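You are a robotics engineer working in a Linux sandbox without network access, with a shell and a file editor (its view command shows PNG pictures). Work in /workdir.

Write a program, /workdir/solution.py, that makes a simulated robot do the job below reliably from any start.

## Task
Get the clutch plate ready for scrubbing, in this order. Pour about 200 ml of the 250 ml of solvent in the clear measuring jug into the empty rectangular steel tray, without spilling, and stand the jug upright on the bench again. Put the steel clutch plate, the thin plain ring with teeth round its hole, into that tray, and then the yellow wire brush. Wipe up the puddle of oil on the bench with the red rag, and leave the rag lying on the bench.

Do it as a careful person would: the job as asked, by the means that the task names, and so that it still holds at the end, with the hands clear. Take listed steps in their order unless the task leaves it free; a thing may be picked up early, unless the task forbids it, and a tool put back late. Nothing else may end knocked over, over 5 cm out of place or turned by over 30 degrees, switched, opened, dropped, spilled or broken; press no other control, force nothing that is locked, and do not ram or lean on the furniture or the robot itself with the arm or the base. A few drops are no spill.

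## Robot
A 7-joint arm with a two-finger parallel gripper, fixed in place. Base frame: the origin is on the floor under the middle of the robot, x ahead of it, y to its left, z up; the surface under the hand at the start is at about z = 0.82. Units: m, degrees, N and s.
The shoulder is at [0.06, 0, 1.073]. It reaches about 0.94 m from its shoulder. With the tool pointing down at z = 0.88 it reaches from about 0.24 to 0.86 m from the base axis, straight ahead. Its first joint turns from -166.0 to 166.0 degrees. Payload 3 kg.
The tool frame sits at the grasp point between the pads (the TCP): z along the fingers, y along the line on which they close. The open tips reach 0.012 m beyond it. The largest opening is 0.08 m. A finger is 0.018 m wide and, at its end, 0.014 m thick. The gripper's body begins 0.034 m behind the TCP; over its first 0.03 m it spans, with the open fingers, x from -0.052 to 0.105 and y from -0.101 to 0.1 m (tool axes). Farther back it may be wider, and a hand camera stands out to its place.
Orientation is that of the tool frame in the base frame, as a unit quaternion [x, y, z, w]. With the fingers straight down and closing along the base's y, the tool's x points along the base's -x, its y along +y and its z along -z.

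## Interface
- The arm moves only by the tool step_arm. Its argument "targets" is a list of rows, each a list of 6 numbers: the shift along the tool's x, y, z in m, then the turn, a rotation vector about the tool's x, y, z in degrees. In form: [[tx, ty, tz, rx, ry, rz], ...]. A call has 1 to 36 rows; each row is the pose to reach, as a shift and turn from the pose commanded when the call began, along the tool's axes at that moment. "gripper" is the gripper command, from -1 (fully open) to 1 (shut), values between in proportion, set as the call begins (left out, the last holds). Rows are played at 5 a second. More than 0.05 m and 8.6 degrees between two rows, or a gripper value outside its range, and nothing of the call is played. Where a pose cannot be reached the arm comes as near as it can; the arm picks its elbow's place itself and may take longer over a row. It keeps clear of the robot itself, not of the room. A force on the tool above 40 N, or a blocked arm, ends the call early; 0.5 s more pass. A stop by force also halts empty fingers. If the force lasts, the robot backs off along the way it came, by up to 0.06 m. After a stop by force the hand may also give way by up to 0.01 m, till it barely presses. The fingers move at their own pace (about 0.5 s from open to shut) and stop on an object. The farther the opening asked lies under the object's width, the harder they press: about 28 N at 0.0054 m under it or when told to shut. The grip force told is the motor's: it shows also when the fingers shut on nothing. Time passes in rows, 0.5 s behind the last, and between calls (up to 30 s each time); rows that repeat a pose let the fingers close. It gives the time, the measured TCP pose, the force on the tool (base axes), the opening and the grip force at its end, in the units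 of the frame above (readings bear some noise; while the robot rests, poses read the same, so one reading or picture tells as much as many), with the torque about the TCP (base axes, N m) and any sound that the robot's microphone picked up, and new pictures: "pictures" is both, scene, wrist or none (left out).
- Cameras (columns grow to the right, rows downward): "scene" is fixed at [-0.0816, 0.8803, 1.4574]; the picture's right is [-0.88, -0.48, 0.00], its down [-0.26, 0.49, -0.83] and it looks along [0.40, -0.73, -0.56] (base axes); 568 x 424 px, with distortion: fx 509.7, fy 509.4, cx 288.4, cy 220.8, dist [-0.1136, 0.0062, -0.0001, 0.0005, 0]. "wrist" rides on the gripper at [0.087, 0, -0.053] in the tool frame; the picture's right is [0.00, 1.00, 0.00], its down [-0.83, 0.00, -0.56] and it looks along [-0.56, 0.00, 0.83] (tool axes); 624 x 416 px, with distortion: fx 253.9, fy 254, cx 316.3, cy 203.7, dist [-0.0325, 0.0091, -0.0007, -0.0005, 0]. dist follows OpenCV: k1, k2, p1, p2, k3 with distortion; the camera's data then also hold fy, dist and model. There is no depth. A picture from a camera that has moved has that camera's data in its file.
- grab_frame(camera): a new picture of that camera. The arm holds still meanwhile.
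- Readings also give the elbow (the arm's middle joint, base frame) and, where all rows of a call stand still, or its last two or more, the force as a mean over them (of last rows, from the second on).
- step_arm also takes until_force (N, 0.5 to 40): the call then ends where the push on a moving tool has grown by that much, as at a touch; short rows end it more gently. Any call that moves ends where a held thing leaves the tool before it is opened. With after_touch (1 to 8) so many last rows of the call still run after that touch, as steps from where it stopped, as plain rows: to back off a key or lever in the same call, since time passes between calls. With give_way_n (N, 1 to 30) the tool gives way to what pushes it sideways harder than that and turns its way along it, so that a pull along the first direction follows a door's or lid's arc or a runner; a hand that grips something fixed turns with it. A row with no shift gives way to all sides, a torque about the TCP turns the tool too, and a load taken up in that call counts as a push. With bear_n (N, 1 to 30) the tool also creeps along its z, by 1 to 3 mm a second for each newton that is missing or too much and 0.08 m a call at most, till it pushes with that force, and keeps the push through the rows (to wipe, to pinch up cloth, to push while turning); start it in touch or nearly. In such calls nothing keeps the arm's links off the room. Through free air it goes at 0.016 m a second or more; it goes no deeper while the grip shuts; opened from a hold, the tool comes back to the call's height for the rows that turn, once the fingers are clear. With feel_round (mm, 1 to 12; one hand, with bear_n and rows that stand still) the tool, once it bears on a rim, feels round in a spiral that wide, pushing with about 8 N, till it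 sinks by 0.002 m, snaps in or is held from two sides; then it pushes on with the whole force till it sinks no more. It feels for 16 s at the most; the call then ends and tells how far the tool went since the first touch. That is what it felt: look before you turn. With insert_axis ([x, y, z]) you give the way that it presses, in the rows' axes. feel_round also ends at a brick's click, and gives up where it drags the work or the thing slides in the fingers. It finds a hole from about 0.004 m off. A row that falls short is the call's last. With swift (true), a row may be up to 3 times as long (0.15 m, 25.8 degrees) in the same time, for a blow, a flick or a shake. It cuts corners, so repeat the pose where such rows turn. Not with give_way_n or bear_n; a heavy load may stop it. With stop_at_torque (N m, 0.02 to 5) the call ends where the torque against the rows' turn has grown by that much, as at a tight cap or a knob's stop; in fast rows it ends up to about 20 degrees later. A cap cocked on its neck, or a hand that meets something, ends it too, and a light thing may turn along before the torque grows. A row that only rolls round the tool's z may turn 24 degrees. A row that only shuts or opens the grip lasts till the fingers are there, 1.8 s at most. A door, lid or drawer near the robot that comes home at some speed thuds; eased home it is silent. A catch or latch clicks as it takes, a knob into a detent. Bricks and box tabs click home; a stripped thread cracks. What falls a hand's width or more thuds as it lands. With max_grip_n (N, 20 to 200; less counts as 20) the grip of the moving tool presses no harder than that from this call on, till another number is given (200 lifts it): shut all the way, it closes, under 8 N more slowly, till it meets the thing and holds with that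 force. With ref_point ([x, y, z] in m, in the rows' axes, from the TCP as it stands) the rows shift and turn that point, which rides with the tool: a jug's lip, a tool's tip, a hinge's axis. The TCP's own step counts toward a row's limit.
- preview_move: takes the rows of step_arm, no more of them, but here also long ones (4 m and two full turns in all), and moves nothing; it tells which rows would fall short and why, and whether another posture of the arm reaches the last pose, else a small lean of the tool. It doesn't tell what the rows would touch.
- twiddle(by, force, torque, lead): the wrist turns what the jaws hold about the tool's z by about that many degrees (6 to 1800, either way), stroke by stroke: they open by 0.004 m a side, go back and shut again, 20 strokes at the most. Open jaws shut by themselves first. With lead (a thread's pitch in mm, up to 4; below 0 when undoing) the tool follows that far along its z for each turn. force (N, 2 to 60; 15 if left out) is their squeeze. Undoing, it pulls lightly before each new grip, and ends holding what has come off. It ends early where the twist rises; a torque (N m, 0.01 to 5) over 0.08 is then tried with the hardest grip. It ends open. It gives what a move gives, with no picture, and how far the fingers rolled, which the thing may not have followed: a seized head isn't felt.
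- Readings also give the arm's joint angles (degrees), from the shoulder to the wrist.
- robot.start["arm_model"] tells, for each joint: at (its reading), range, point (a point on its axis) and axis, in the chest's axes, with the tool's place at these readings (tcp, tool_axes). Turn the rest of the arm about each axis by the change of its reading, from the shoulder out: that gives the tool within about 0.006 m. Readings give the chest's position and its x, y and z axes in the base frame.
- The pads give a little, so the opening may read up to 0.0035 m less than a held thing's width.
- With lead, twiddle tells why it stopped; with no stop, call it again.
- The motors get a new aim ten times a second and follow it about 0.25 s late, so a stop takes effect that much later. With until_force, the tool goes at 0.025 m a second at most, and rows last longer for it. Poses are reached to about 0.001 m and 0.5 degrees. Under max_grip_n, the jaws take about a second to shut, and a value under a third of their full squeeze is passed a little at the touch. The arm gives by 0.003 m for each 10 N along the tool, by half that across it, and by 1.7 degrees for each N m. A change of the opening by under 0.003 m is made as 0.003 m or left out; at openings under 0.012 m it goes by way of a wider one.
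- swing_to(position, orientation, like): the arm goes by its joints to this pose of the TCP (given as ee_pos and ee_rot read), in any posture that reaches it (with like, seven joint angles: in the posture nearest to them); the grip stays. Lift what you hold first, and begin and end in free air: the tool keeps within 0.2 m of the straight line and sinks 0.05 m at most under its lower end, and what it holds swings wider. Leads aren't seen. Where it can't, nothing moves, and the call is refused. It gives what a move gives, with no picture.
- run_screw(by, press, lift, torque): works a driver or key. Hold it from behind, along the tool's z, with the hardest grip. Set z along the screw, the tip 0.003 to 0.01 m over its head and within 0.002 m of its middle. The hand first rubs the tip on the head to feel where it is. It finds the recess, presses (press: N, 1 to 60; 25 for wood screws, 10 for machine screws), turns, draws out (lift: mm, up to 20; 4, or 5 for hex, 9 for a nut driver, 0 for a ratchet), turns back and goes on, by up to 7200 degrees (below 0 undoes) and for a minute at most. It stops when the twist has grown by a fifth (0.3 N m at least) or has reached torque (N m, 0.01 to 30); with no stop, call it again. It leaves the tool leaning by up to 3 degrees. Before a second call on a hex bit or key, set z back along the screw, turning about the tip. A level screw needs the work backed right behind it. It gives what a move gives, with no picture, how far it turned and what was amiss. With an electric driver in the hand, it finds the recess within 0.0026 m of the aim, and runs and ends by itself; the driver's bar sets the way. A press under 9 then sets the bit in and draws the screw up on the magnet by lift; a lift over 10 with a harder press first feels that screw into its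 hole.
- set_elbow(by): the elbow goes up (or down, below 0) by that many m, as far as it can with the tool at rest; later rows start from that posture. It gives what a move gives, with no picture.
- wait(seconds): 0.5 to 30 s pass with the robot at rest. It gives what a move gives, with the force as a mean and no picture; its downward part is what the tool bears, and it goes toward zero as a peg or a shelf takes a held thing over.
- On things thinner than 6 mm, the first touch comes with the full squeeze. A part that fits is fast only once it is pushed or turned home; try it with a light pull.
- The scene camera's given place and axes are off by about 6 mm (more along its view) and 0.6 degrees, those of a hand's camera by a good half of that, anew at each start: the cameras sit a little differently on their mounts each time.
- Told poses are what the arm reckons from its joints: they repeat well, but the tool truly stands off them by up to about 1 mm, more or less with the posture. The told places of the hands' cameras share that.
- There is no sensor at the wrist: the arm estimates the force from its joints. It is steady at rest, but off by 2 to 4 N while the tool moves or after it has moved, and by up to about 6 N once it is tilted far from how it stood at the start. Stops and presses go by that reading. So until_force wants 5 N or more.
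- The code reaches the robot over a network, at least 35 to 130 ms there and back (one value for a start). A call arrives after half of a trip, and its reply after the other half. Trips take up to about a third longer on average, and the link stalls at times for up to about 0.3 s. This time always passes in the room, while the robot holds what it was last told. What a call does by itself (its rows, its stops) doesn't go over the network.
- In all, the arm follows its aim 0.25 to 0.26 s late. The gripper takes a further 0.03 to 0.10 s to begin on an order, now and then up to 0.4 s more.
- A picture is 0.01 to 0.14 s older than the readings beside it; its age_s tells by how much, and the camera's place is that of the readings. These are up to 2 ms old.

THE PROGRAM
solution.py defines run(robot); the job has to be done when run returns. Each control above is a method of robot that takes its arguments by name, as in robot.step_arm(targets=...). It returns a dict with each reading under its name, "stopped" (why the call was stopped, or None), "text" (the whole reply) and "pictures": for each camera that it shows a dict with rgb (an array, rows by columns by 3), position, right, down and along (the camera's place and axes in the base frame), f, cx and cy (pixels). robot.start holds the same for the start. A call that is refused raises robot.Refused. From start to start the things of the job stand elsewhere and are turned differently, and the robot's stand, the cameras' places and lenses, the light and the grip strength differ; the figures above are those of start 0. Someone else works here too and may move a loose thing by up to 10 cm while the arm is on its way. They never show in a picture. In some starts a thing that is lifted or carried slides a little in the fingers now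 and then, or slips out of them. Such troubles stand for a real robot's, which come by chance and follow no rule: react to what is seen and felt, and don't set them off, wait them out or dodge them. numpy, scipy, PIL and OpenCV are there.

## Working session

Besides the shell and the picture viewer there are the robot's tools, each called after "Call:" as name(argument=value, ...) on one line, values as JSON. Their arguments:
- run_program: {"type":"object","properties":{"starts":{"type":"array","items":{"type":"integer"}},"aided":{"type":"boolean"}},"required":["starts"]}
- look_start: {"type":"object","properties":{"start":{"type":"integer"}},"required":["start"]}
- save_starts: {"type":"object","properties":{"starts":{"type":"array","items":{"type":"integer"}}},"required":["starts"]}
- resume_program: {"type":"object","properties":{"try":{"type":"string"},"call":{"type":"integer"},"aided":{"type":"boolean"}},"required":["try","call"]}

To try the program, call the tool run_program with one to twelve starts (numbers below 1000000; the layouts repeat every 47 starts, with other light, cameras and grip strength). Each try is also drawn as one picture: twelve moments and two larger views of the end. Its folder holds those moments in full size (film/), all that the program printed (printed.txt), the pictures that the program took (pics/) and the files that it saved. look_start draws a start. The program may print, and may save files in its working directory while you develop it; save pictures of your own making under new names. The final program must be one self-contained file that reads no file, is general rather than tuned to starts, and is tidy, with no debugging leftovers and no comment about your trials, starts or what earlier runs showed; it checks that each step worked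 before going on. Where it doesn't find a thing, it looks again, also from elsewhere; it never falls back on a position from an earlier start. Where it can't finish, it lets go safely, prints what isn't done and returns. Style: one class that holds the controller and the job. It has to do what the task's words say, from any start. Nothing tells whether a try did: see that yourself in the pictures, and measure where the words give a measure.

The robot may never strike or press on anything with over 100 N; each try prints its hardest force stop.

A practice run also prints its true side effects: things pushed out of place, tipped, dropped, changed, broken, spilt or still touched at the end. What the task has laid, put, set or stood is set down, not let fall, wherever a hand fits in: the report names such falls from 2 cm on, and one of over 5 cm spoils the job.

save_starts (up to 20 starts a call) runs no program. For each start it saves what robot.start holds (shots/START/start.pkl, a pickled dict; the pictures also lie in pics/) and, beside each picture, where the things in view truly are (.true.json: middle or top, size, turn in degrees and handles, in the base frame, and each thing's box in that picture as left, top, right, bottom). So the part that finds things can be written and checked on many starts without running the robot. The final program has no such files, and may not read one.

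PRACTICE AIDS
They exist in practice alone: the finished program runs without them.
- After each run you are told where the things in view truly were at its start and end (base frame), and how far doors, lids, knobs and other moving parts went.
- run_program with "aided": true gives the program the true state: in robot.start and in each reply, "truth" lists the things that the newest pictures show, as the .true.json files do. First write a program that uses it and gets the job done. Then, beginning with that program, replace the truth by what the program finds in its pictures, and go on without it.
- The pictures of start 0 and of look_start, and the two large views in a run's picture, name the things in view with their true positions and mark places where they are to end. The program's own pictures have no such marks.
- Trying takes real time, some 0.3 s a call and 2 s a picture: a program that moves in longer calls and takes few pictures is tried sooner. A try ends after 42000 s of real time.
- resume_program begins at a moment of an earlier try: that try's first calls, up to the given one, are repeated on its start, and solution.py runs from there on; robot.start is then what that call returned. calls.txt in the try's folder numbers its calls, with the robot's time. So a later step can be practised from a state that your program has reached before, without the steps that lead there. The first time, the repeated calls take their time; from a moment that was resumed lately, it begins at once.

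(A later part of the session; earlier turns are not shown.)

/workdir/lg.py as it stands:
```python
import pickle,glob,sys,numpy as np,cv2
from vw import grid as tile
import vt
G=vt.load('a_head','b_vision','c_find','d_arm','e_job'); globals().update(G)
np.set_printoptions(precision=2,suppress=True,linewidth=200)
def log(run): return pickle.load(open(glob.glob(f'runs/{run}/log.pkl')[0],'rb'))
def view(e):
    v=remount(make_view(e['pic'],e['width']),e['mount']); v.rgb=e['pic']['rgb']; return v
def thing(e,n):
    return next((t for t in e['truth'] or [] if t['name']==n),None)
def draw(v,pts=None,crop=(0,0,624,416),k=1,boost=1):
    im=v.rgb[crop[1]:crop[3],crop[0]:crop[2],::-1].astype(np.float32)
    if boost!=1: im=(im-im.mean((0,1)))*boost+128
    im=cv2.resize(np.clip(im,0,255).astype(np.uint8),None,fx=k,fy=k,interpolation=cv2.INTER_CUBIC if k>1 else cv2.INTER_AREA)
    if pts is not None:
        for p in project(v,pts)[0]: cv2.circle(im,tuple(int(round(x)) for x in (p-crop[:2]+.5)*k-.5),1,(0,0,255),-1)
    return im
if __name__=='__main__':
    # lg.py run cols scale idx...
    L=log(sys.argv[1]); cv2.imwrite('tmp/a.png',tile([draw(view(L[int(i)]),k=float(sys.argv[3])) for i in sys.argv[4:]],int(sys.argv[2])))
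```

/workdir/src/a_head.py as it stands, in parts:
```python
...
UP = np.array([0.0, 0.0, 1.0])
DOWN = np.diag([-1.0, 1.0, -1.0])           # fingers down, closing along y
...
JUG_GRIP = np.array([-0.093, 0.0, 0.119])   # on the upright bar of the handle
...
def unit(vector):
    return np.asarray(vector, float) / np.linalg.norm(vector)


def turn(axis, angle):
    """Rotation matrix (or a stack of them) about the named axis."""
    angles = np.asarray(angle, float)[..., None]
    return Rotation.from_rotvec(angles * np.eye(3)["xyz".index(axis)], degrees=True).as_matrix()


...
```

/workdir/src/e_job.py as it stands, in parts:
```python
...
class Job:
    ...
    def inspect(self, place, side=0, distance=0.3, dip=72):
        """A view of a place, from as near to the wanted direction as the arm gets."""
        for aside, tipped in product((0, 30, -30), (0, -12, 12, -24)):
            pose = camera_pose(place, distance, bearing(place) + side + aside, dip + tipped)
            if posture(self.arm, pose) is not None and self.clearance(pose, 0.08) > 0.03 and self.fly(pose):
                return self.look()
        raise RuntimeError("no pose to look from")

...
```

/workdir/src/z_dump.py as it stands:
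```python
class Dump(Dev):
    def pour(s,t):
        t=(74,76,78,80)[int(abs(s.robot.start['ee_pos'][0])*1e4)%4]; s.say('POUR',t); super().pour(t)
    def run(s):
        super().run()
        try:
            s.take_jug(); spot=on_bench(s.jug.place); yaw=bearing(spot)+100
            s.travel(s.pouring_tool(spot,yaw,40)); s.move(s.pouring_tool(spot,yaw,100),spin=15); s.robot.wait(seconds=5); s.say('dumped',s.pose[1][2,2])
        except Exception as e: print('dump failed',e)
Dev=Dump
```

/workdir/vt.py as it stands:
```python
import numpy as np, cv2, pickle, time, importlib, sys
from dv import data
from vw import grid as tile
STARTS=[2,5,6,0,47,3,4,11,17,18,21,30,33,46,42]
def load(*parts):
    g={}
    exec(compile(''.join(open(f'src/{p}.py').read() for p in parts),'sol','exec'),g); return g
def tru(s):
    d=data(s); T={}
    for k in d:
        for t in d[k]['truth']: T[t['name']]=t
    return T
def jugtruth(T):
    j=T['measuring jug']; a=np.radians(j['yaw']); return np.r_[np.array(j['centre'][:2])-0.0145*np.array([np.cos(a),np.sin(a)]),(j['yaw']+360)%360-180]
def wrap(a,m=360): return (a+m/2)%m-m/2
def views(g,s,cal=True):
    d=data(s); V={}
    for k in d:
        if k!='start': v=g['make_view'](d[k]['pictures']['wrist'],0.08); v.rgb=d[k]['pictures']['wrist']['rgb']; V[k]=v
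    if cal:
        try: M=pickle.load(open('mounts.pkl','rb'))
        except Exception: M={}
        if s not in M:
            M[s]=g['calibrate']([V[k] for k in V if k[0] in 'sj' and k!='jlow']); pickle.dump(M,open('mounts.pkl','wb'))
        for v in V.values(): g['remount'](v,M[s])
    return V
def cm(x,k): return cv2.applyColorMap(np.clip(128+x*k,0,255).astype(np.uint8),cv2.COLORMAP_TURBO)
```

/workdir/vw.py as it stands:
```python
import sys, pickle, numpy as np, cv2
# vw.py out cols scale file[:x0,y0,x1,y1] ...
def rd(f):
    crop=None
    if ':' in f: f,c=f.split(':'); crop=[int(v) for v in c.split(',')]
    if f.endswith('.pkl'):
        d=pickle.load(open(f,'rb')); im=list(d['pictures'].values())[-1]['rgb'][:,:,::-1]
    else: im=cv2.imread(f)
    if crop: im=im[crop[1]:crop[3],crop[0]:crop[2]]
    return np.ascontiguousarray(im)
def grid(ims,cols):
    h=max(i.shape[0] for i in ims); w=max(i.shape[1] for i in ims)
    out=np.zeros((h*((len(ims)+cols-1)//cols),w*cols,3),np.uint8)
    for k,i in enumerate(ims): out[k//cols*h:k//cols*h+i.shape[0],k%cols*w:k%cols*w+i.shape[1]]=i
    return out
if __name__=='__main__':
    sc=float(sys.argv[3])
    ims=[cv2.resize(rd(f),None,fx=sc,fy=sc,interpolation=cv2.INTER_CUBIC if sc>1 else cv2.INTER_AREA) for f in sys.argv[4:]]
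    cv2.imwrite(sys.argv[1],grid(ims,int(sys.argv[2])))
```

```bash
cd /workdir; for s in 1 2 3 4 5 6 7 8; do echo "== $s"; grep -E "POUR|lie |dumped" runs/016_start$s/events.txt | grep -v look | cut -c1-90 | head -10; done
```

```text
== 1
   61   lie [0.667, 0.0, 0.001, -0.001] tilt 0.7 true [0]
   64   lie [13.0, -1.333, 0.003, 0.005] tilt 12.8 true [14]
   64 POUR 76
   74   lie [13.667, -2.0, 0.005, 0.008] tilt 39.0 true [39]
   77   lie [15.667, -1.0, 0.005, 0.004] tilt 51.9 true [50]
   82   lie [16.5, -1.333, 0.007, 0.003] tilt 66.7 true [64]
   85   lie [16.333, -0.333, 0.007, 0.004] tilt 72.1 true [70]
   92   lie [17.333, -1.333, 0.004, -0.001] tilt 77.0 true [74]
  106   lie [14.667, -0.333, 0.001, -0.001] tilt 2.7 true [3]
  372   lie [0.333, -0.333, 0.003, 0.004] tilt 0.3 true [0]
== 2
   60   lie [1.197, -0.667, 0.003, -0.002] tilt 1.3 true [0]
   63   lie [1.697, -1.0, 0.006, 0.002] tilt 1.8 true [1]
   63 POUR 74
   78   lie [9.864, -0.667, 0.002, -0.005] tilt 46.0 true [52]
   80   lie [18.197, -1.0, 0.001, -0.003] tilt 58.5 true [56]
   82   lie [17.864, -0.667, 0.005, 0.003] tilt 63.5 true [61]
   85   lie [18.197, 0.333, 0.003, 0.0] tilt 70.4 true [68]
   92   lie [16.531, -0.333, 0.007, 0.008] tilt 72.4 true [71]
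  105   lie [15.697, 1.333, 0.008, 0.007] tilt 0.9 true [1]
  319   lie [0.804, 0.667, 0.005, 0.003] tilt 1.0 true [0]
== 3
   59   lie [1.39, 0.667, 0.002, -0.006] tilt 1.5 true [0]
   63   lie [1.056, 0.667, 0.004, 0.0] tilt 1.4 true [0]
   63 POUR 76
   76   lie [4.39, -1.333, 0.003, -0.007] tilt 41.4 true [37]
   78   lie [4.056, -1.0, 0.003, -0.005] tilt 49.4 true [46]
   84   lie [4.556, -0.667, 0.004, -0.005] tilt 66.7 true [63]
   87   lie [4.39, -0.667, 0.007, -0.001] tilt 71.6 true [68]
   94   lie [3.223, -0.333, 0.008, 0.005] tilt 75.0 true [72]
  108   lie [1.556, 0.333, 0.004, -0.001] tilt 1.8 true [3]
  296   lie [1.345, -0.667, 0.002, -0.005] tilt 1.3 true [0]
== 4
   78   lie [4.785, 11.333, 0.002, 0.006] tilt 5.2 true [2]
   82   lie [7.118, 9.0, 0.0, 0.001] tilt 5.7 true [4]
   82 POUR 76
   97   lie [9.952, 6.667, 0.003, 0.004] tilt 40.4 true [37]
   99   lie [8.618, 8.667, 0.001, 0.007] tilt 48.9 true [47]
  105   lie [9.118, 8.0, 0.005, 0.01] tilt 66.6 true [64]
  108   lie [8.285, 7.667, 0.007, 0.015] tilt 70.8 true [69]
  115   lie [8.452, 8.0, 0.007, 0.015] tilt 76.4 true [75]
  129   lie [6.452, 8.0, 0.003, 0.011] tilt 2.2 true [2]
  306   lie [0.896, -1.0, -0.001, -0.002] tilt 0.7 true [0]
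== 5
   62   lie [0.044, -0.667, 0.001, 0.001] tilt 0.2 true [0]
   66   lie [11.044, -0.667, 0.001, -0.001] tilt 11.2 true [11]
   66 POUR 76
   77   lie [13.044, -0.667, 0.003, -0.002] tilt 39.7 true [37]
   80   lie [13.377, -0.667, 0.007, 0.001] tilt 50.4 true [48]
   86   lie [12.211, -1.667, 0.009, 0.008] tilt 65.1 true [64]
   89   lie [12.877, -0.667, 0.009, 0.006] tilt 72.3 true [70]
   96   lie [12.877, -0.667, 0.008, 0.006] tilt 76.2 true [74]
  109   lie [10.377, -0.333, 0.005, 0.005] tilt 2.4 true [2]
== 6
   58   lie [0.557, 0.667, 0.005, 0.002] tilt 0.7 true [0]
   62   lie [2.557, 0.667, 0.006, 0.004] tilt 2.5 true [2]
   62 POUR 74
   77   lie [4.724, -0.667, 0.003, -0.003] tilt 40.1 true [37]
   79   lie [5.057, -0.333, 0.005, 0.001] tilt 50.5 true [47]
   84   lie [4.224, -1.0, 0.008, 0.007] tilt 63.0 true [61]
   88   lie [5.557, -2.333, 0.007, 0.003] tilt 71.5 true [68]
   94   lie [4.224, -1.0, 0.011, 0.011] tilt 72.7 true [71]
  106   lie [2.891, -0.667, 0.005, 0.005] tilt 1.3 true [2]
  290   lie [0.48, 0.333, 0.005, 0.003] tilt 0.6 true [0]
== 7
   61   lie [0.114, 0.333, 0.003, 0.006] tilt 0.3 true [0]
   64   lie [0.448, 0.667, 0.007, 0.011] tilt 0.3 true [0]
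   64 POUR 80
   81   lie [3.448, -1.667, 0.003, 0.003] tilt 40.9 true [38]
   83   lie [3.281, -1.667, 0.003, 0.003] tilt 50.0 true [47]
   90   lie [3.948, -1.333, 0.003, 0.001] tilt 70.5 true [67]
   94   lie [3.281, -2.0, 0.003, 0.004] tilt 75.3 true [73]
  101   lie [5.114, -2.0, 0.005, 0.0] tilt 81.7 true [77]
  115   lie [1.281, -1.0, 0.003, 0.007] tilt 3.8 true [4]
  382   lie [-5.37, 0.333, -0.006, 0.002] tilt 5.5 true [0]
== 8
   60   lie [1.333, 0.333, 0.001, -0.005] tilt 1.3 true [0]
   63   lie [15.5, 1.667, 0.007, 0.002] tilt 15.8 true [15]
   63 POUR 76
   76   lie [17.833, 0.333, 0.007, 0.005] tilt 40.4 true [38]
   78   lie [17.667, -0.333, 0.005, 0.005] tilt 49.7 true [47]
   84   lie [18.0, -0.0, 0.003, 0.001] tilt 66.4 true [63]
   87   lie [18.167, -0.0, 0.002, -0.0] tilt 72.1 true [69]
   94   lie [17.5, -0.0, 0.003, 0.002] tilt 75.6 true [73]
  106   lie [15.167, 1.333, 0.007, 0.008] tilt 2.5 true [2]
  293   lie [0.473, 0.0, 0.003, 0.005] tilt 0.5 true [0]
```

```bash
cd /workdir && grep -A14 "put_plate" runs/016_start7/events.txt | grep -v survey | head -30 | cut -c1-190; echo; tail -22 runs/016_start5/events.txt | cut -c1-170; echo; tail -8 runs/016_start8/events.txt | cut -c1-190
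```

```text
  131 look 20 put_plate_in_tray/put_in_tray/locate/inspect
  137 look 21 put_plate_in_tray/put_in_tray/pick_up
  143   move-fail put_plate_in_tray/put_in_tray/pick_up/lower [0.624, -0.015, 0.833] [0.624, -0.014, 0.829] w 0.046 stopped in row 9: the force on the tool changed by as much as was aske
  144 shut [0.624, -0.015, 0.833] 46 w 0.029 44.1
  148   move-fail put_plate_in_tray/put_in_tray/lay_in_tray/follow [0.624, -0.015, 0.903] [0.624, -0.015, 0.903] w 0.0 stopped in row 3: the held thing left the tool; the commanded pose is 
  148 open [0.624, -0.015, 0.903] 46 w 0.0
  157 look 22 put_plate_in_tray/put_in_tray/is_in_tray/inspect
  164 look 23 put_plate_in_tray/put_in_tray/is_in_tray/inspect
  170 look 24 put_plate_in_tray/put_in_tray/locate/inspect
  175 look 25 put_plate_in_tray/put_in_tray/pick_up
  181   move-fail put_plate_in_tray/put_in_tray/pick_up/lower [0.616, -0.007, 0.832] [0.617, -0.007, 0.829] w 0.046 stopped in row 9: the force on the tool changed by as much as was aske
  182 shut [0.616, -0.007, 0.832] 46 w 0.028 43.8
  190   move-fail put_plate_in_tray/put_in_tray/lay_in_tray/follow [0.661, 0.313, 0.904] [0.662, 0.315, 0.902] w 0.0 stopped in row 19: the held thing left the tool; the commanded pose is
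  190 open [0.661, 0.313, 0.904] 48 w 0.0
  198 look 26 put_plate_in_tray/put_in_tray/is_in_tray/inspect
  205 look 27 put_brush_in_tray/put_in_tray/locate/inspect
  208 look 28 put_brush_in_tray/put_in_tray/pick_up
  216 shut [0.386, 0.183, 0.835] -8 w 0.014 44.1
  219   move-fail put_brush_in_tray/put_in_tray/lay_in_tray/follow [0.386, 0.183, 0.906] [0.386, 0.183, 0.905] w 0.0 stopped in row 3: the held thing left the tool; the commanded pose is 
  219 open [0.386, 0.183, 0.906] -8 w 0.0
  229 look 29 put_brush_in_tray/put_in_tray/is_in_tray/inspect
  236 look 30 put_brush_in_tray/put_in_tray/is_in_tray/inspect
  242 look 31 put_brush_in_tray/put_in_tray/locate/inspect
  245 look 32 put_brush_in_tray/put_in_tray/pick_up
  253 shut [0.415, 0.22, 0.835] -20 w 0.014 44.3
  266 open [0.623, 0.326, 0.844] 105 w 0.014
  278 look 33 put_brush_in_tray/put_in_tray/is_in_tray/inspect

  226 look 30 wipe_oil/survey
  234 look 31 wipe_oil/locate/inspect
  242 look 32 take_jug
  248 look 33 take_jug/measure_jug/inspect
  251 look 34 take_jug/measure_jug/inspect
  256 look 35 take_jug/measure_jug/inspect
  265 look 36 take_jug
  270 look 37 take_jug/measure_jug/inspect
  274 look 38 take_jug/measure_jug/inspect
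  279 look 39 take_jug/measure_jug/inspect
  288 look 40 take_jug
  293 look 41 take_jug/measure_jug/inspect
  296 look 42 take_jug/measure_jug/inspect
  302 look 43 take_jug/measure_jug/inspect
  311 look 44 take_jug
  316 look 45 take_jug/measure_jug/inspect
  319 look 46 take_jug/measure_jug/inspect
  324 look 47 take_jug/measure_jug/inspect
  334 look 48 take_jug
  339 look 49 take_jug/measure_jug/inspect
  342 look 50 take_jug/measure_jug/inspect
  347 look 51 take_jug/measure_jug/inspect

  272 open [0.755, -0.013, 0.837] 0 w 0.002
  279 look 33 wipe_oil/inspect
  286 look 34 take_jug
  287 look 35 take_jug
  293 shut [0.324, 0.316, 0.939] 102 w 0.022 27.7
  293 look 36 take_jug/check_lie/check_lie
  293   lie [0.473, 0.0, 0.003, 0.005] tilt 0.5 true [0]
  295   move-fail take_jug [0.324, 0.316, 1.007] [0.324, 0.316, 1.019] w 0.0 stopped in row 10: the held thing left the tool; the commanded pose is
```

```bash
cd /workdir
cat > t7.py <<'E'
from lg import *
def truelie(e):
    j=thing(e,'measuring jug')
    if not j or 'handles' not in j: return None
    p,R=e['pose']; c=np.array(j['centre']); h=np.array(j['handles'][0])
    # tool pitch about its closing axis
    y=R[:,1]; f=unit(np.cross(y,UP)); pitch=np.degrees(np.arctan2(-R[:,2]@f,-R[2,2]))
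    d=h-c; ang=np.degrees(np.arctan2(d[2],-d@f))-np.degrees(np.arctan2(.008,.0805))
    tilt=j['tilt']*np.sign(ang if abs(ang)>.6 else 1)
    sag=tilt-pitch; Rh=DOWN@turn('y',sag)
    g=Rh.T@(-(R.T@(c-p)))+[-.0145,0,.072]
    return sag,ang-pitch,(g-JUG_GRIP)*1000,pitch
if __name__=='__main__':
  for r in sys.argv[1:]:
    print(r,[e['force'] for e in log(r) if e['lie'] is not None][:1])
    for i,e in enumerate(log(r)):
        if e['lie'] is not None and truelie(e): s,a,g,pt=truelie(e); print('  %2d t%4.0f sag %5.1f %5.1f'%(i,e['time'],s,a),g.round(1),'pitch %.1f'%pt)
E
python3 t7.py 015_start0 016_start2 016_start7 016_start8 016_start4
```

```text
015_start0 [28.0]
  11 t  62 sag  -0.0  -0.7 [ 0.3 -0.9 -0.9] pitch 0.0
  12 t  65 sag  23.0  22.4 [-0.4  0.1  0.4] pitch 0.0
  13 t  77 sag  23.2  23.0 [0.2 0.4 0.5] pitch 15.8
  14 t  80 sag  23.4  22.9 [-1.   0.3  0.9] pitch 25.6
  15 t  86 sag  23.7  23.6 [-1.1  0.2  0.6] pitch 42.3
  16 t  89 sag  23.5  22.9 [-0.6  0.3  0.6] pitch 47.5
  17 t  96 sag  23.6  22.7 [-0.6 -0.1  0.2] pitch 51.4
  18 t 110 sag  24.0  23.2 [-0.6  0.7 -0.5] pitch -26.0
016_start2 [32.0]
  11 t  60 sag  -0.1  -0.8 [ 1.1  0.3 -1. ] pitch 0.1
  12 t  63 sag   0.9  -0.1 [ 0.5  0.3 -1. ] pitch 0.1
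  13 t  78 sag  15.9  14.3 [-0.4  0.4 -0.5] pitch 36.1
  14 t  80 sag  15.7  15.1 [-0.6  0.3  0.3] pitch 40.3
  15 t  82 sag  15.3  15.3 [0.4 0.2 1.3] pitch 45.7
  16 t  85 sag  15.8  14.8 [-0.7  0.8 -0.3] pitch 52.2
  17 t  92 sag  15.1  14.7 [0.6 0.1 1. ] pitch 55.9
  18 t 105 sag  15.6  15.2 [0.1 0.5 0.4] pitch -16.6
  40 t 319 sag  -0.2  -0.9 [ 0.7  1.  -1.3] pitch 0.2
  41 t 323 sag  -0.3  -0.2 [ 1.8  1.2 -0.5] pitch 0.3
016_start7 [43.8]
  11 t  61 sag   0.4  -0.3 [ 3.2  0.4 -0.7] pitch -0.4
  12 t  64 sag   0.1   0.1 [4.3 0.8 0.1] pitch -0.1
  13 t  81 sag   0.5  -0.2 [4.4 0.8 0.1] pitch 37.5
  14 t  83 sag   0.3   0.3 [4.5 0.1 0.5] pitch 46.7
  15 t  90 sag   0.4  -0.0 [4.3 0.  0.3] pitch 66.6
  16 t  94 sag   0.9   0.2 [ 4.3  0.6 -0. ] pitch 72.1
  17 t 101 sag   0.4   0.3 [ 4.6 -0.   0.5] pitch 76.6
  18 t 115 sag   1.1   0.1 [ 3.5  0.8 -0.9] pitch -5.1
  44 t 382 sag   0.1  -0.6 [ 1.4 -0.4 -0.8] pitch -0.1
  45 t 385 sag   0.0   0.0 [ 1.8 -0.9  0.3] pitch 0.0
016_start8 [28.3]
  11 t  60 sag  -0.0  -0.7 [ 2.   1.6 -0.7] pitch 0.0
  12 t  63 sag  14.7  14.0 [-0.1  0.6  0.7] pitch 0.3
  13 t  76 sag  15.4  14.6 [ 0.7  0.  -0. ] pitch 22.6
  14 t  78 sag  15.0  14.9 [0.9 0.4 1.1] pitch 32.0
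  15 t  84 sag  14.6  14.5 [ 0.7 -0.2  0.8] pitch 48.4
  16 t  87 sag  15.0  14.7 [ 1.3 -0.4  0.4] pitch 54.0
  17 t  94 sag  14.9  14.5 [0.7 0.5 0.6] pitch 58.1
  18 t 106 sag  15.6  14.8 [ 0.3 -0.5  0.7] pitch -17.6
  36 t 293 sag  -0.0  -0.7 [ 2.2 -0.1 -0.6] pitch 0.0
016_start4 [35.8]
  14 t  78 sag   4.0   5.3 [  5.7 -11.8   1.7] pitch -6.0
  15 t  82 sag  10.1   6.8 [ 1.9 -9.6 -3.5] pitch -6.1
  16 t  97 sag   6.7   6.2 [ 5.2 -9.7  1. ] pitch 30.3
  17 t  99 sag   6.8   6.4 [ 4.7 -9.   1.1] pitch 40.2
  18 t 105 sag   6.5   6.3 [ 4.8 -9.7  1.3] pitch 57.5
  19 t 108 sag   6.4   5.9 [ 5.7 -9.3  2. ] pitch 62.6
  20 t 115 sag   7.0   6.2 [ 4.4 -9.2  0.6] pitch 68.0
  21 t 129 sag   6.6   6.6 [ 5.2 -9.4  1. ] pitch -8.6
  39 t 306 sag   0.2  -0.4 [ 1.9  1.4 -0.5] pitch -0.2
  40 t 310 sag   0.1  -0.6 [2.3 1.7 0.1] pitch -0.1
```

```bash
cd /workdir && ls && cat mk.sh && wc -l src/*.py && cat src/a_head.py src/b_vision.py
```

```text
avg.py
base.py
cal.py
camlib.py
col.py
dv.py
e1.py
e2.py
e3.py
e4.py
e5.py
e6.py
e7.py
e8.py
lg.py
mk.sh
montage.py
mounts.pkl
pics
runs
shots
solution.py
src
start0
t1.py
t2.py
t3.py
t4.py
t5.py
t6.py
t7.py
th.pkl
tmp
truthlib.py
unw.py
vt.py
vw.py
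#!/bin/bash
# ./mk.sh [extra files]  -> solution.py
cd /workdir; cat src/a_head.py src/b_vision.py src/c_find.py src/d_arm.py src/e_job.py "$@" > solution.py; python3 -m pyflakes solution.py 2>/dev/null; python3 -c "import solution"
   97 src/a_head.py
  172 src/b_vision.py
  179 src/c_find.py
  133 src/d_arm.py
  522 src/e_job.py
   37 src/z_dev.py
   10 src/z_dump.py
 1150 total
"""Gets a clutch plate ready for scrubbing: pours the solvent, fills the tray, wipes up the oil.

Everything is found with the wrist camera.  Lengths are in m, angles in degrees, places in the
base frame, and a pose is a pair (position, rotation matrix).
"""
from itertools import combinations, product
from types import SimpleNamespace

import cv2
import numpy as np
from scipy.optimize import least_squares
from scipy.spatial.transform import Rotation

BENCH = 0.82                                # height of the bench top
UP = np.array([0.0, 0.0, 1.0])
DOWN = np.diag([-1.0, 1.0, -1.0])           # fingers down, closing along y
SHOULDER = np.array([0.06, 0.0, 0.0])       # foot of the first joint's axis
CAMERA = np.array([0.087, 0.0, -0.053])     # wrist camera in the tool frame
CAMERA_DIP = 56.0                           # its line of sight under the horizon, fingers down

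# The jug's frame lies under its middle, with x toward the spout.
JUG_HEIGHT, JUG_RIM, JUG_FOOT, JUG_LIP = 0.145, 0.0585, 0.048, 0.071
JUG_LEVEL = 0.038                           # where 250 ml stand in it
JUG_GRIP = np.array([-0.093, 0.0, 0.119])   # on the upright bar of the handle
TRAY_HALF, TRAY_CORNER, TRAY_HEIGHT, TRAY_FLOOR = np.array([0.117, 0.0825]), 0.04, 0.055, 0.004
PLATE_RADIUS, PLATE_HOLE = 0.054, 0.026
BRUSH_LENGTH, BRUSH_BACK = 0.19, 0.015
HANDLE_WIDTHS, RAG_WIDTHS = (0.016, 0.028), (0.0007, 0.03)
CARRY_TILT, POUR_TILT = 38.0, 77.0


# ---------------------------------------------------------------- geometry

def unit(vector):
    return np.asarray(vector, float) / np.linalg.norm(vector)


def turn(axis, angle):
    """Rotation matrix (or a stack of them) about the named axis."""
    angles = np.asarray(angle, float)[..., None]
    return Rotation.from_rotvec(angles * np.eye(3)["xyz".index(axis)], degrees=True).as_matrix()


def heading(vector):
    return np.degrees(np.arctan2(vector[1], vector[0]))


def bearing(place):
    """Direction in which the arm has to point to reach a place."""
    return heading(place - SHOULDER)


def on_bench(place, height=0.0):
    return np.array([place[0], place[1], BENCH + height])


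def lattice(*axes):
    """All combinations of the given values, one to a row."""
    return np.stack(np.meshgrid(*axes, indexing="ij"), -1).reshape(-1, len(axes))


def arc(radius, height=0.0, first=-180.0, last=180.0, count=72):
    angles = np.radians(np.linspace(first, last, count))
    return np.stack([radius * np.cos(angles), radius * np.sin(angles), height + 0 * angles], -1)


def outline(*curves):
    """Points along polylines, each with a second point a hair farther along."""
    points = np.vstack(curves)
    ahead = np.vstack([np.gradient(curve, axis=0) for curve in curves])
    return np.stack([points, points + 1e-4 * ahead / np.linalg.norm(ahead, axis=1)[:, None]])


def tray_edge(inset=0.0):
    half, corner = TRAY_HALF - TRAY_CORNER, TRAY_CORNER - inset
    quarters = [arc(corner, TRAY_HEIGHT, 90 * k, 90 * k + 90, 9) + [half[0] * sx, half[1] * sy, 0]
                for k, (sx, sy) in enumerate([(1, 1), (-1, 1), (-1, -1), (1, -1)])]
    sides = [np.linspace(quarters[k][-1], quarters[(k + 1) % 4][0], 16)[1:-1] for k in range(4)]
    return np.vstack([part for pair in zip(quarters, sides) for part in pair])


def jug_rim(first=-180.0, last=180.0, count=90):
    spout = np.exp(-(np.linspace(first, last, count) / 21.0) ** 2)
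    return arc(JUG_RIM + (JUG_LIP - JUG_RIM) * spout, JUG_HEIGHT, first, last, count)


def jug_bore(height):
    return 0.0465 + 0.081 * height


HANDLE_TOP = [np.linspace([-0.064, y, 0.133], [-0.092, y, 0.133], 12) for y in (-0.011, 0.011)]
HANDLE_BAR = [np.linspace([-0.096, y, 0.12], [-0.096, y, 0.04], 16) for y in (-0.011, 0.011)]

JUG_POINTS = np.vstack([jug_rim(count=25), arc(JUG_FOOT, count=25), arc(0.054, 0.07, count=25), HANDLE_BAR[0]])
PLATE_POINTS = np.vstack([arc(PLATE_RADIUS, count=25), arc(PLATE_HOLE, count=13)])
BRUSH_POINTS = lattice(np.linspace(-0.095, 0.095, 15), [-0.008, 0.008], [0.0])


# ---------------------------------------------------------------- pictures

def make_view(picture, opening):
    """A wrist picture with its camera, its colours relative to the wood, and its edge tensor."""
    logs = np.log(cv2.GaussianBlur(picture["rgb"].astype(np.float32), (0, 0), 0.7) + 6)
    tint = np.dstack([logs[..., 0] - logs[..., 1], logs[..., 1] - logs[..., 2], logs.mean(2)])
    wood = np.all((tint > [0.06, 0.12, 4.0]) & (tint < [0.5, 0.6, 5.5]), -1)
    tint -= np.median(tint[wood] if wood.sum() > 500 else tint.reshape(-1, 3), 0)
    gx, gy = cv2.Scharr(tint, -1, 1, 0), cv2.Scharr(tint, -1, 0, 1)
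    grain = np.median(np.hypot(gx, gy), (0, 1)) + 1e-3
    gx, gy = gx / grain, gy / grain
    tensor = np.dstack([(gx * gx - gy * gy).sum(2), 2 * (gx * gy).sum(2)])
    told = np.array(picture["position"]), np.array([picture[k] for k in ("right", "down", "along")])
    return SimpleNamespace(
        tint=tint, edges=cv2.GaussianBlur(tensor, (0, 0), 0.9), told=told, origin=told[0],
        axes=told[1], focal=np.array([picture["f"], picture.get("fy", picture["f"])]),
        centre=np.array([picture["cx"], picture["cy"]]), dist=picture.get("dist", [0.0] * 5),
        gap=1150 * opening - 3)


def remount(view, mount):
    """Corrects the told place of the camera by a shift and a turn along its own axes."""
    view.origin = view.told[0] + mount[:3] @ view.told[1]
    view.axes = Rotation.from_rotvec(mount[3:]).as_matrix() @ view.told[1]
    return view


def project(view, points):
    """Pixels of points, and whether they are in the picture and not behind the fingers."""
    local = (points - view.origin) @ view.axes.T
    depth = np.maximum(local[..., 2], 1e-3)
    x, y = np.clip(local[..., 0] / depth, -2, 2), np.clip(local[..., 1] / depth, -2, 2)
    k1, k2, p1, p2, k3 = view.dist
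    r2 = x * x + y * y
    gain = 1 + r2 * (k1 + r2 * (k2 + r2 * k3))
    u = (x * gain + 2 * p1 * x * y + p2 * (r2 + 2 * x * x)) * view.focal[0] + view.centre[0]
    v = (y * gain + p1 * (r2 + 2 * y * y) + 2 * p2 * x * y) * view.focal[1] + view.centre[1]
    rows, columns = view.tint.shape[:2]
    aside = abs(u - columns / 2)
    hand = (v > 255) & (aside > view.gap) & (aside < view.gap + 70 + 0.9 * (v - 255)) | (v > rows - 35)
    seen = (depth > 0.03) & (u > 2) & (u < columns - 3) & (v > 2) & ~hand
    return np.stack([u, v], -1), seen


def sample(image, pixels):
    return cv2.remap(image, pixels.astype(np.float32), None, cv2.INTER_LINEAR)


def flat_grid(centre, half, step, height):
    ticks = np.arange(-half, half + step / 2, step)
    x, y = np.meshgrid(centre[0] + ticks, centre[1] + ticks)
    return np.dstack([x, y, np.full_like(x, BENCH + height)])


def chart(views, centre, half, height=0.0, step=0.0025):
    """Map of the colours in a level plane: the median of the views that see each cell."""
    grid = flat_grid(centre, half, step, height)
    layers = []
    for view in views:
        pixels, seen = project(view, grid)
        seen &= np.linalg.norm(grid - view.origin, axis=-1) < 1.1
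        layers.append(np.where(seen[..., None], sample(view.tint, pixels), np.inf))
    layers = np.sort(layers, 0)
    count = np.isfinite(layers).sum(0, keepdims=True)
    middle = [np.take_along_axis(layers, k, 0)[0] for k in (np.maximum(count - 1, 0) // 2, count // 2)]
    seen = count[0, ..., 0] > 0
    red, yellow, light = np.where(seen, np.moveaxis(middle[0] + middle[1], -1, 0) / 2, 0)
    return SimpleNamespace(grid=grid, step=step, seen=seen, red=red, yellow=yellow, light=light,
                           grey=-(red + yellow) * (np.maximum(red, yellow) < 0.05))


def calibrate(views):
    """How the camera sits on its mount, from the grain of the bench as several views see it."""
    step, span = 0.0015, np.array([0.003] * 3 + [0.006] * 3)
    grid = flat_grid(np.mean([view.origin for view in views], 0), 0.7, step, 0.0)
    grains, masks, matches = [], [], []
    for view in views:
        pixels, seen = project(remount(view, np.zeros(6)), grid)
        tint = sample(view.tint, pixels)
        fine = cv2.GaussianBlur(tint[..., 2], (0, 0), 0.8) - cv2.GaussianBlur(tint[..., 2], (0, 0), 6)
        grains.append(np.clip(128 + 700 * fine, 0, 255).astype(np.uint8))
        warm = cv2.GaussianBlur(tint[..., 0] + tint[..., 1], (0, 0), 2) > -0.2
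        near = np.linalg.norm(grid - view.origin, axis=-1) < 0.8
        masks.append(cv2.erode((seen & warm & near).astype(np.uint8), np.ones((21, 21))))
    for i, j in combinations(range(len(views)), 2):
        here = cv2.goodFeaturesToTrack(grains[i], 120, 0.01, 12, mask=masks[i] & masks[j], blockSize=11)
        if here is None:
            continue
        there, tracked, _ = cv2.calcOpticalFlowPyrLK(grains[i], grains[j], here, None,
                                                     winSize=(21, 21), maxLevel=2)
        pairs = [(a, b) for a, b, ok in zip(here[:, 0], there[:, 0], tracked[:, 0])
                 if ok and np.linalg.norm(a - b) < 9 and cv2.matchTemplate(
                     cv2.getRectSubPix(grains[i], (21, 21), a.tolist()),
                     cv2.getRectSubPix(grains[j], (21, 21), b.tolist()), cv2.TM_CCOEFF_NORMED) > 0.75]
        if len(pairs) >= 3:
            places = grid[0, 0] + np.insert(np.array(pairs, float) * step, 2, 0, axis=2)
            matches.append([(views[k], (places[:, n] - views[k].origin) @ views[k].axes.T)
                            for n, k in enumerate((i, j))])

    def hit(view, rays):
        rays = rays @ view.axes
        return view.origin[:2] + rays[:, :2] * (BENCH - view.origin[2]) / rays[:, 2:]

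    def misfit(x):
        for view in views:
            remount(view, x * span)
        return np.concatenate([x] + [(hit(*a) - hit(*b)).ravel() / 0.0005 for a, b in matches])

    best = least_squares(misfit, np.zeros(6), loss="cauchy", f_scale=1.5).x
    misfit(best)
    return best * span


def edge_strength(tensor, tangent):
    """How strong the edges are that run along given directions in the picture, 0 to 1."""
    dx, dy = tangent[..., 0], tangent[..., 1]
    across = -(tensor[..., 0] * (dx * dx - dy * dy) + tensor[..., 1] * 2 * dx * dy)
    strength = np.sqrt(np.maximum(across, 0) / (dx * dx + dy * dy + 1e-12))
    return strength / (strength + 3.0)


def edge_support(views, shapes):
    """For each of many placed outlines: how much of it lies on edges of the pictures, 0 to 1."""
    total, count = 0.0, 0.0
    for view in views:
        pixels, seen = project(view, shapes)
        strength = edge_strength(sample(view.edges, pixels[:, 0]), pixels[:, 1] - pixels[:, 0])
        total, count = total + (seen[:, 0] * strength).sum(1), count + seen[:, 0].sum(1)
    return total / np.maximum(count, 0.6 * shapes.shape[2])


def circle_support(views, area, radius, height):
    """For each cell of a chart: by how much a level circle round it fits the edges better than nearby."""
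    grid = np.dstack([area.grid[..., :2], np.full(area.seen.shape, BENCH + height)]).astype(np.float32)
    angles = np.radians(np.arange(0, 180, 9, dtype=np.float32))
    strengths, looks = np.zeros((len(angles), *area.seen.shape), np.float32), 0.0
    for view in views:
        pixels, seen = project(view, grid)
        tensor = sample(view.edges, pixels) * seen[..., None]
        by_y, by_x = np.gradient(pixels.astype(np.float32), axis=(0, 1))
        looks = looks + seen.astype(np.float32)
        for strength, angle in zip(strengths, angles):
            strength += edge_strength(tensor, np.cos(angle) * by_y - np.sin(angle) * by_x)
    total, count = 0.0, 0.0
    for (strength, angle), side in product(zip(strengths, angles), (-1, 1)):
        shift = np.c_[np.eye(2), side * radius / area.step * np.array([np.cos(angle), np.sin(angle)])]
        total = total + cv2.warpAffine(strength, shift, strength.shape[::-1])
        count = count + cv2.warpAffine(looks, shift, strength.shape[::-1])
    support = total / np.maximum(count, 1.5 * len(angles))
    return support - cv2.GaussianBlur(support, (0, 0), 0.01 / area.step)


def best_fit(views, place, guess, spans, steps, rounds=3):
    """Searches round a guess, ever finer, for the values that lay place(values) on the edges."""
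    guess, spans, steps = (np.array(v, float) for v in (guess, spans, steps))
    for _ in range(rounds):
        trials = guess + lattice(*[np.arange(-round(span / step), round(span / step) + 1) * step
                                   for span, step in zip(spans, steps)])
        scores = np.concatenate([edge_support(views, place(part))
                                 for part in np.array_split(trials, 1 + len(trials) // 1000)])
        guess, spans, steps = trials[scores.argmax()], steps * (spans > 0), steps / 3
    return guess, scores.max()


def standing(shape):
    """Places an outline on the bench, for rows of x, y and heading."""
    def place(values):
        feet = np.c_[values[:, :2], np.full(len(values), BENCH)]
        return shape @ turn("z", -values[:, 2])[:, None] + feet[:, None, None]
    return place
```

```bash
cd /workdir && cat src/c_find.py
```

```text
# ---------------------------------------------------------------- finding things
# Each finder takes views and a region (the corners of a convex patch of the bench) and gives
# what it found there, or None.

def chart_of(views, region, height=0.0, step=0.0025):
    low, high = region.min(0), region.max(0)
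    area = chart(views, (low + high) / 2, (high - low).max() / 2 + 0.15, height, step)
    corners = np.rint((region - area.grid[0, 0, :2]) / step).astype(np.int32)
    area.inside = cv2.fillConvexPoly(np.zeros(area.seen.shape, np.uint8), corners, 1) > 0
    return area


def region_round(place, radius):
    return np.asarray(place)[:2] + arc(radius, count=17)[:-1, :2]


def morph(mask, operation, size):
    disc = cv2.getStructuringElement(cv2.MORPH_ELLIPSE, (size, size))
    return cv2.morphologyEx(mask.astype(np.uint8), operation, disc) > 0


def patches(area, mask, smallest):
    """The connected patches of a mask whose middle is in the region, the largest first."""
    count, labels, stats, middles = cv2.connectedComponentsWithStats(mask.astype(np.uint8))
    return [labels == k for k in sorted(range(1, count), key=lambda k: -stats[k, 4])
            if stats[k, 4] * area.step ** 2 > smallest
            and area.inside[int(middles[k, 1]), int(middles[k, 0])]]


def room_in(area, mask):
    """For each cell, how far it is from the edge of a mask."""
    return cv2.distanceTransform(np.pad(mask, 1).astype(np.uint8), cv2.DIST_L2, 5)[1:-1, 1:-1] * area.step


def contrast(area, image, inner, *outers):
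    """Mean under one stencil less the highest mean under others; stencils are tests of x and y."""
    ticks = np.arange(-round(0.16 / area.step), round(0.16 / area.step) + 1) * area.step
    stencils = [test(*np.meshgrid(ticks, ticks)).astype(np.float32) for test in (inner, *outers)]
    means = [cv2.filter2D(image.astype(np.float32), -1, s / s.sum()) for s in stencils]
    return means[0] - np.max(means[1:], 0)


def ring(inner, outer):
    return lambda x, y: (np.hypot(x, y) >= inner) & (np.hypot(x, y) <= outer)


def peaks(area, score, count):
    score = np.where(area.inside, score, -1).astype(np.float32)
    cells = np.argwhere((score == cv2.dilate(score, np.ones((15, 15)))) & (score > 0.03))
    return sorted(map(tuple, cells), key=lambda cell: -score[cell])[:count]


def bare_wood(area):
    return (area.seen & (area.grey < 0.2) & (abs(area.red) < 0.13) & (area.yellow < 0.1)
            & (area.light > -0.45))


def find_bench(views):
    area = chart_of(views, region_round([0.45, 0.0], 0.9), step=0.005)
    found = patches(area, morph(bare_wood(area), cv2.MORPH_OPEN, 9), 0.15)
    if found:
        return cv2.convexHull(area.grid[found[0]][:, :2].astype(np.float32))[:, 0].astype(float)


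def find_tray(views, region):
    area = chart_of(views, region, 0.04, 0.005)

    def box(yaw, margin):
        c, s = np.cos(np.radians(yaw)), np.sin(np.radians(yaw))
        return lambda x, y: np.maximum(abs(c * x + s * y) - TRAY_HALF[0], abs(c * y - s * x) - TRAY_HALF[1]) < margin

    yaws = np.arange(0, 180, 10)
    scores = np.array([contrast(area, np.clip(area.grey / 0.3, 0, 1), box(yaw, -0.012),
                                lambda x, y, a=box(yaw, 0.03), b=box(yaw, 0.005): a(x, y) & ~b(x, y))
                       for yaw in yaws])
    fits = [best_fit(views, standing(outline(tray_edge())), [*area.grid[cell][:2], yaws[scores.argmax(0)[cell]]],
                     [0.021, 0.021, 14], [0.003, 0.003, 2]) for cell in peaks(area, scores.max(0), 2)]
    fit, support = max(fits, key=lambda f: f[1], default=(None, 0))
    if support > 0.5:
        return SimpleNamespace(place=on_bench(fit), yaw=fit[2], support=support)


def find_plate(views, region, height=0.002, least=0.9):
    """A circle of the plate's size with a plain face inside it, which the friction discs lack."""
    area = chart_of(views, region, height, 0.002)
    odd = np.clip(np.maximum(area.grey / 0.2, -area.light / 0.4), -0.5, 1.0)
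    score = (circle_support(views, area, PLATE_RADIUS, height)
             + 0.3 * contrast(area, odd, ring(0.032, 0.05), ring(0, 0.02), ring(0.058, 0.066)))
    edge = standing(outline(arc(PLATE_RADIUS, height)))
    face = standing(outline(arc(0.038, height, count=36), arc(0.046, height, count=36),
                            *np.stack([arc(0.04, height), arc(0.046, height)], 1)))
    found = []
    for cell in peaks(area, score, 4):
        fit, support = best_fit(views, edge, [*area.grid[cell][:2], 0], [0.004, 0.004, 0], [0.001, 0.001, 1], 2)
        plainness = support - edge_support(views, face(fit[None]))[0]
        found.append(SimpleNamespace(place=on_bench(fit), yaw=0.0, score=plainness + score[cell]))
    best = max(found, key=lambda plate: plate.score, default=None)
    if best and best.score > least:
        return best


def find_brush(views, region, height=BRUSH_BACK):
    area = chart_of(views, region, height - 0.003, 0.0015)
    yellow = (area.yellow > 0.3) & (abs(area.red) < 0.3) & (area.light > -0.7)
    for patch in patches(area, morph(yellow, cv2.MORPH_CLOSE, 7), 0.001):
        points = area.grid[patch][:, :2]
        axes = np.linalg.svd(points - points.mean(0), full_matrices=False)[2]
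        along, across = axes @ (points - points.mean(0)).T
        if abs(np.ptp(along) - BRUSH_LENGTH) < 0.03 and across.std() < 0.009:
            middle = points.mean(0) + axes[0] * (along.max() + along.min()) / 2
            return SimpleNamespace(place=on_bench(middle), yaw=heading(axes[0]), length=np.ptp(along))


def find_rag(views, region):
    area = chart_of(views, region, 0.003, 0.005)
    found = patches(area, morph(area.red > 0.3, cv2.MORPH_CLOSE, 5), 0.015)
    if found:
        cells = area.grid[found[0]]
        return SimpleNamespace(place=on_bench(cells.mean(0)), cells=cells,
                               depth=room_in(area, found[0])[found[0]])


def find_puddle(views, region, smallest=0.0008):
    area = chart_of(views, region)
    oily = ((area.yellow - area.red > 0.04) & (abs(area.red) < 0.12)
            & (area.light < -0.25) & (area.light > -1.0))
    oily = morph(morph(oily, cv2.MORPH_OPEN, 3), cv2.MORPH_CLOSE, 5)
    wood = bare_wood(area)
    for patch in patches(area, oily, smallest):
        rim = morph(patch, cv2.MORPH_DILATE, 15) & ~morph(patch, cv2.MORPH_DILATE, 7)
        if wood[rim].mean() > 0.5:
            cells = area.grid[patch]
            return SimpleNamespace(place=on_bench(cells.mean(0)), cells=cells, size=len(cells) * area.step ** 2)


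def find_jug(views, region):
    """A rim with a disc of liquid under it; the spout and the handle tell how it is turned."""
    area = chart_of(views, region, JUG_LEVEL, 0.002)
    liquid = circle_support(views, area, jug_bore(JUG_LEVEL), JUG_LEVEL)
    score = circle_support(views, area, JUG_RIM, JUG_HEIGHT) + 0.5 * cv2.dilate(liquid, np.ones((3, 3)))
    for cell in peaks(area, score, 1):
        fit, _ = best_fit(views, standing(outline(arc(JUG_RIM, JUG_HEIGHT))), [*area.grid[cell][:2], 0],
                          [0.004, 0.004, 0], [0.001, 0.001, 1], 2)
        fit, _ = best_fit(views, standing(outline(jug_rim(-40, 40, 30), *HANDLE_TOP)), fit,
                          [0, 0, 180], [1, 1, 1.5], 1)
        fit, support = best_fit(views, standing(outline(jug_rim(), *HANDLE_TOP)), fit,
                                [0.002, 0.002, 4], [0.001, 0.001, 1])
        if score[cell] > 0.24 and support > 0.35:
            return SimpleNamespace(place=on_bench(fit), yaw=fit[2])


def refit_jug(view, jug):
    """The standing jug once more, seen from behind its handle; None if it has been moved."""
    shape = outline(jug_rim(), arc(jug_bore(JUG_LEVEL), JUG_LEVEL, -70, 70, 30), *HANDLE_TOP, *HANDLE_BAR,
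                    arc(JUG_FOOT, 0.001, 110, 250, 20))
    fit, support = best_fit([view], standing(shape), [*jug.place[:2], jug.yaw], [0.006, 0.006, 4], [0.001, 0.001, 1])
    if support > 0.42:
        return SimpleNamespace(place=on_bench(fit), yaw=fit[2], support=support)


def held_jug(values):
    """The jug's frame in the tool's, for rows of sag, twist, and slide forward and down."""
    rotation = DOWN @ turn("y", values[..., 0]) @ turn("z", values[..., 1])
    grip = JUG_GRIP + values[..., 2:3] * [-1, 0, 0] + values[..., 3:4] * UP
    return -np.einsum("...ij,...j->...i", rotation, grip), rotation


def fit_held_jug(view, tool, guess, spans):
    """How the jug lies in the fingers: the values for held_jug, and their support."""
    tip = arc(0.011, 0, 90, 270, 24)[:, [2, 1, 0]] + [-0.096, 0, 0.039]
    shape = outline(tip, arc(JUG_FOOT, 0.001, 105, 255, 48), *[side[6::2] for side in HANDLE_BAR])

    def place(values):
        origin, rotation = held_jug(values)
        return (shape @ np.swapaxes(rotation, 1, 2)[:, None] + origin[:, None, None]) @ tool[1].T + tool[0]

    return best_fit([view], place, guess, spans, [0.5, 1.0, 0.002, 0.002], 2)
```

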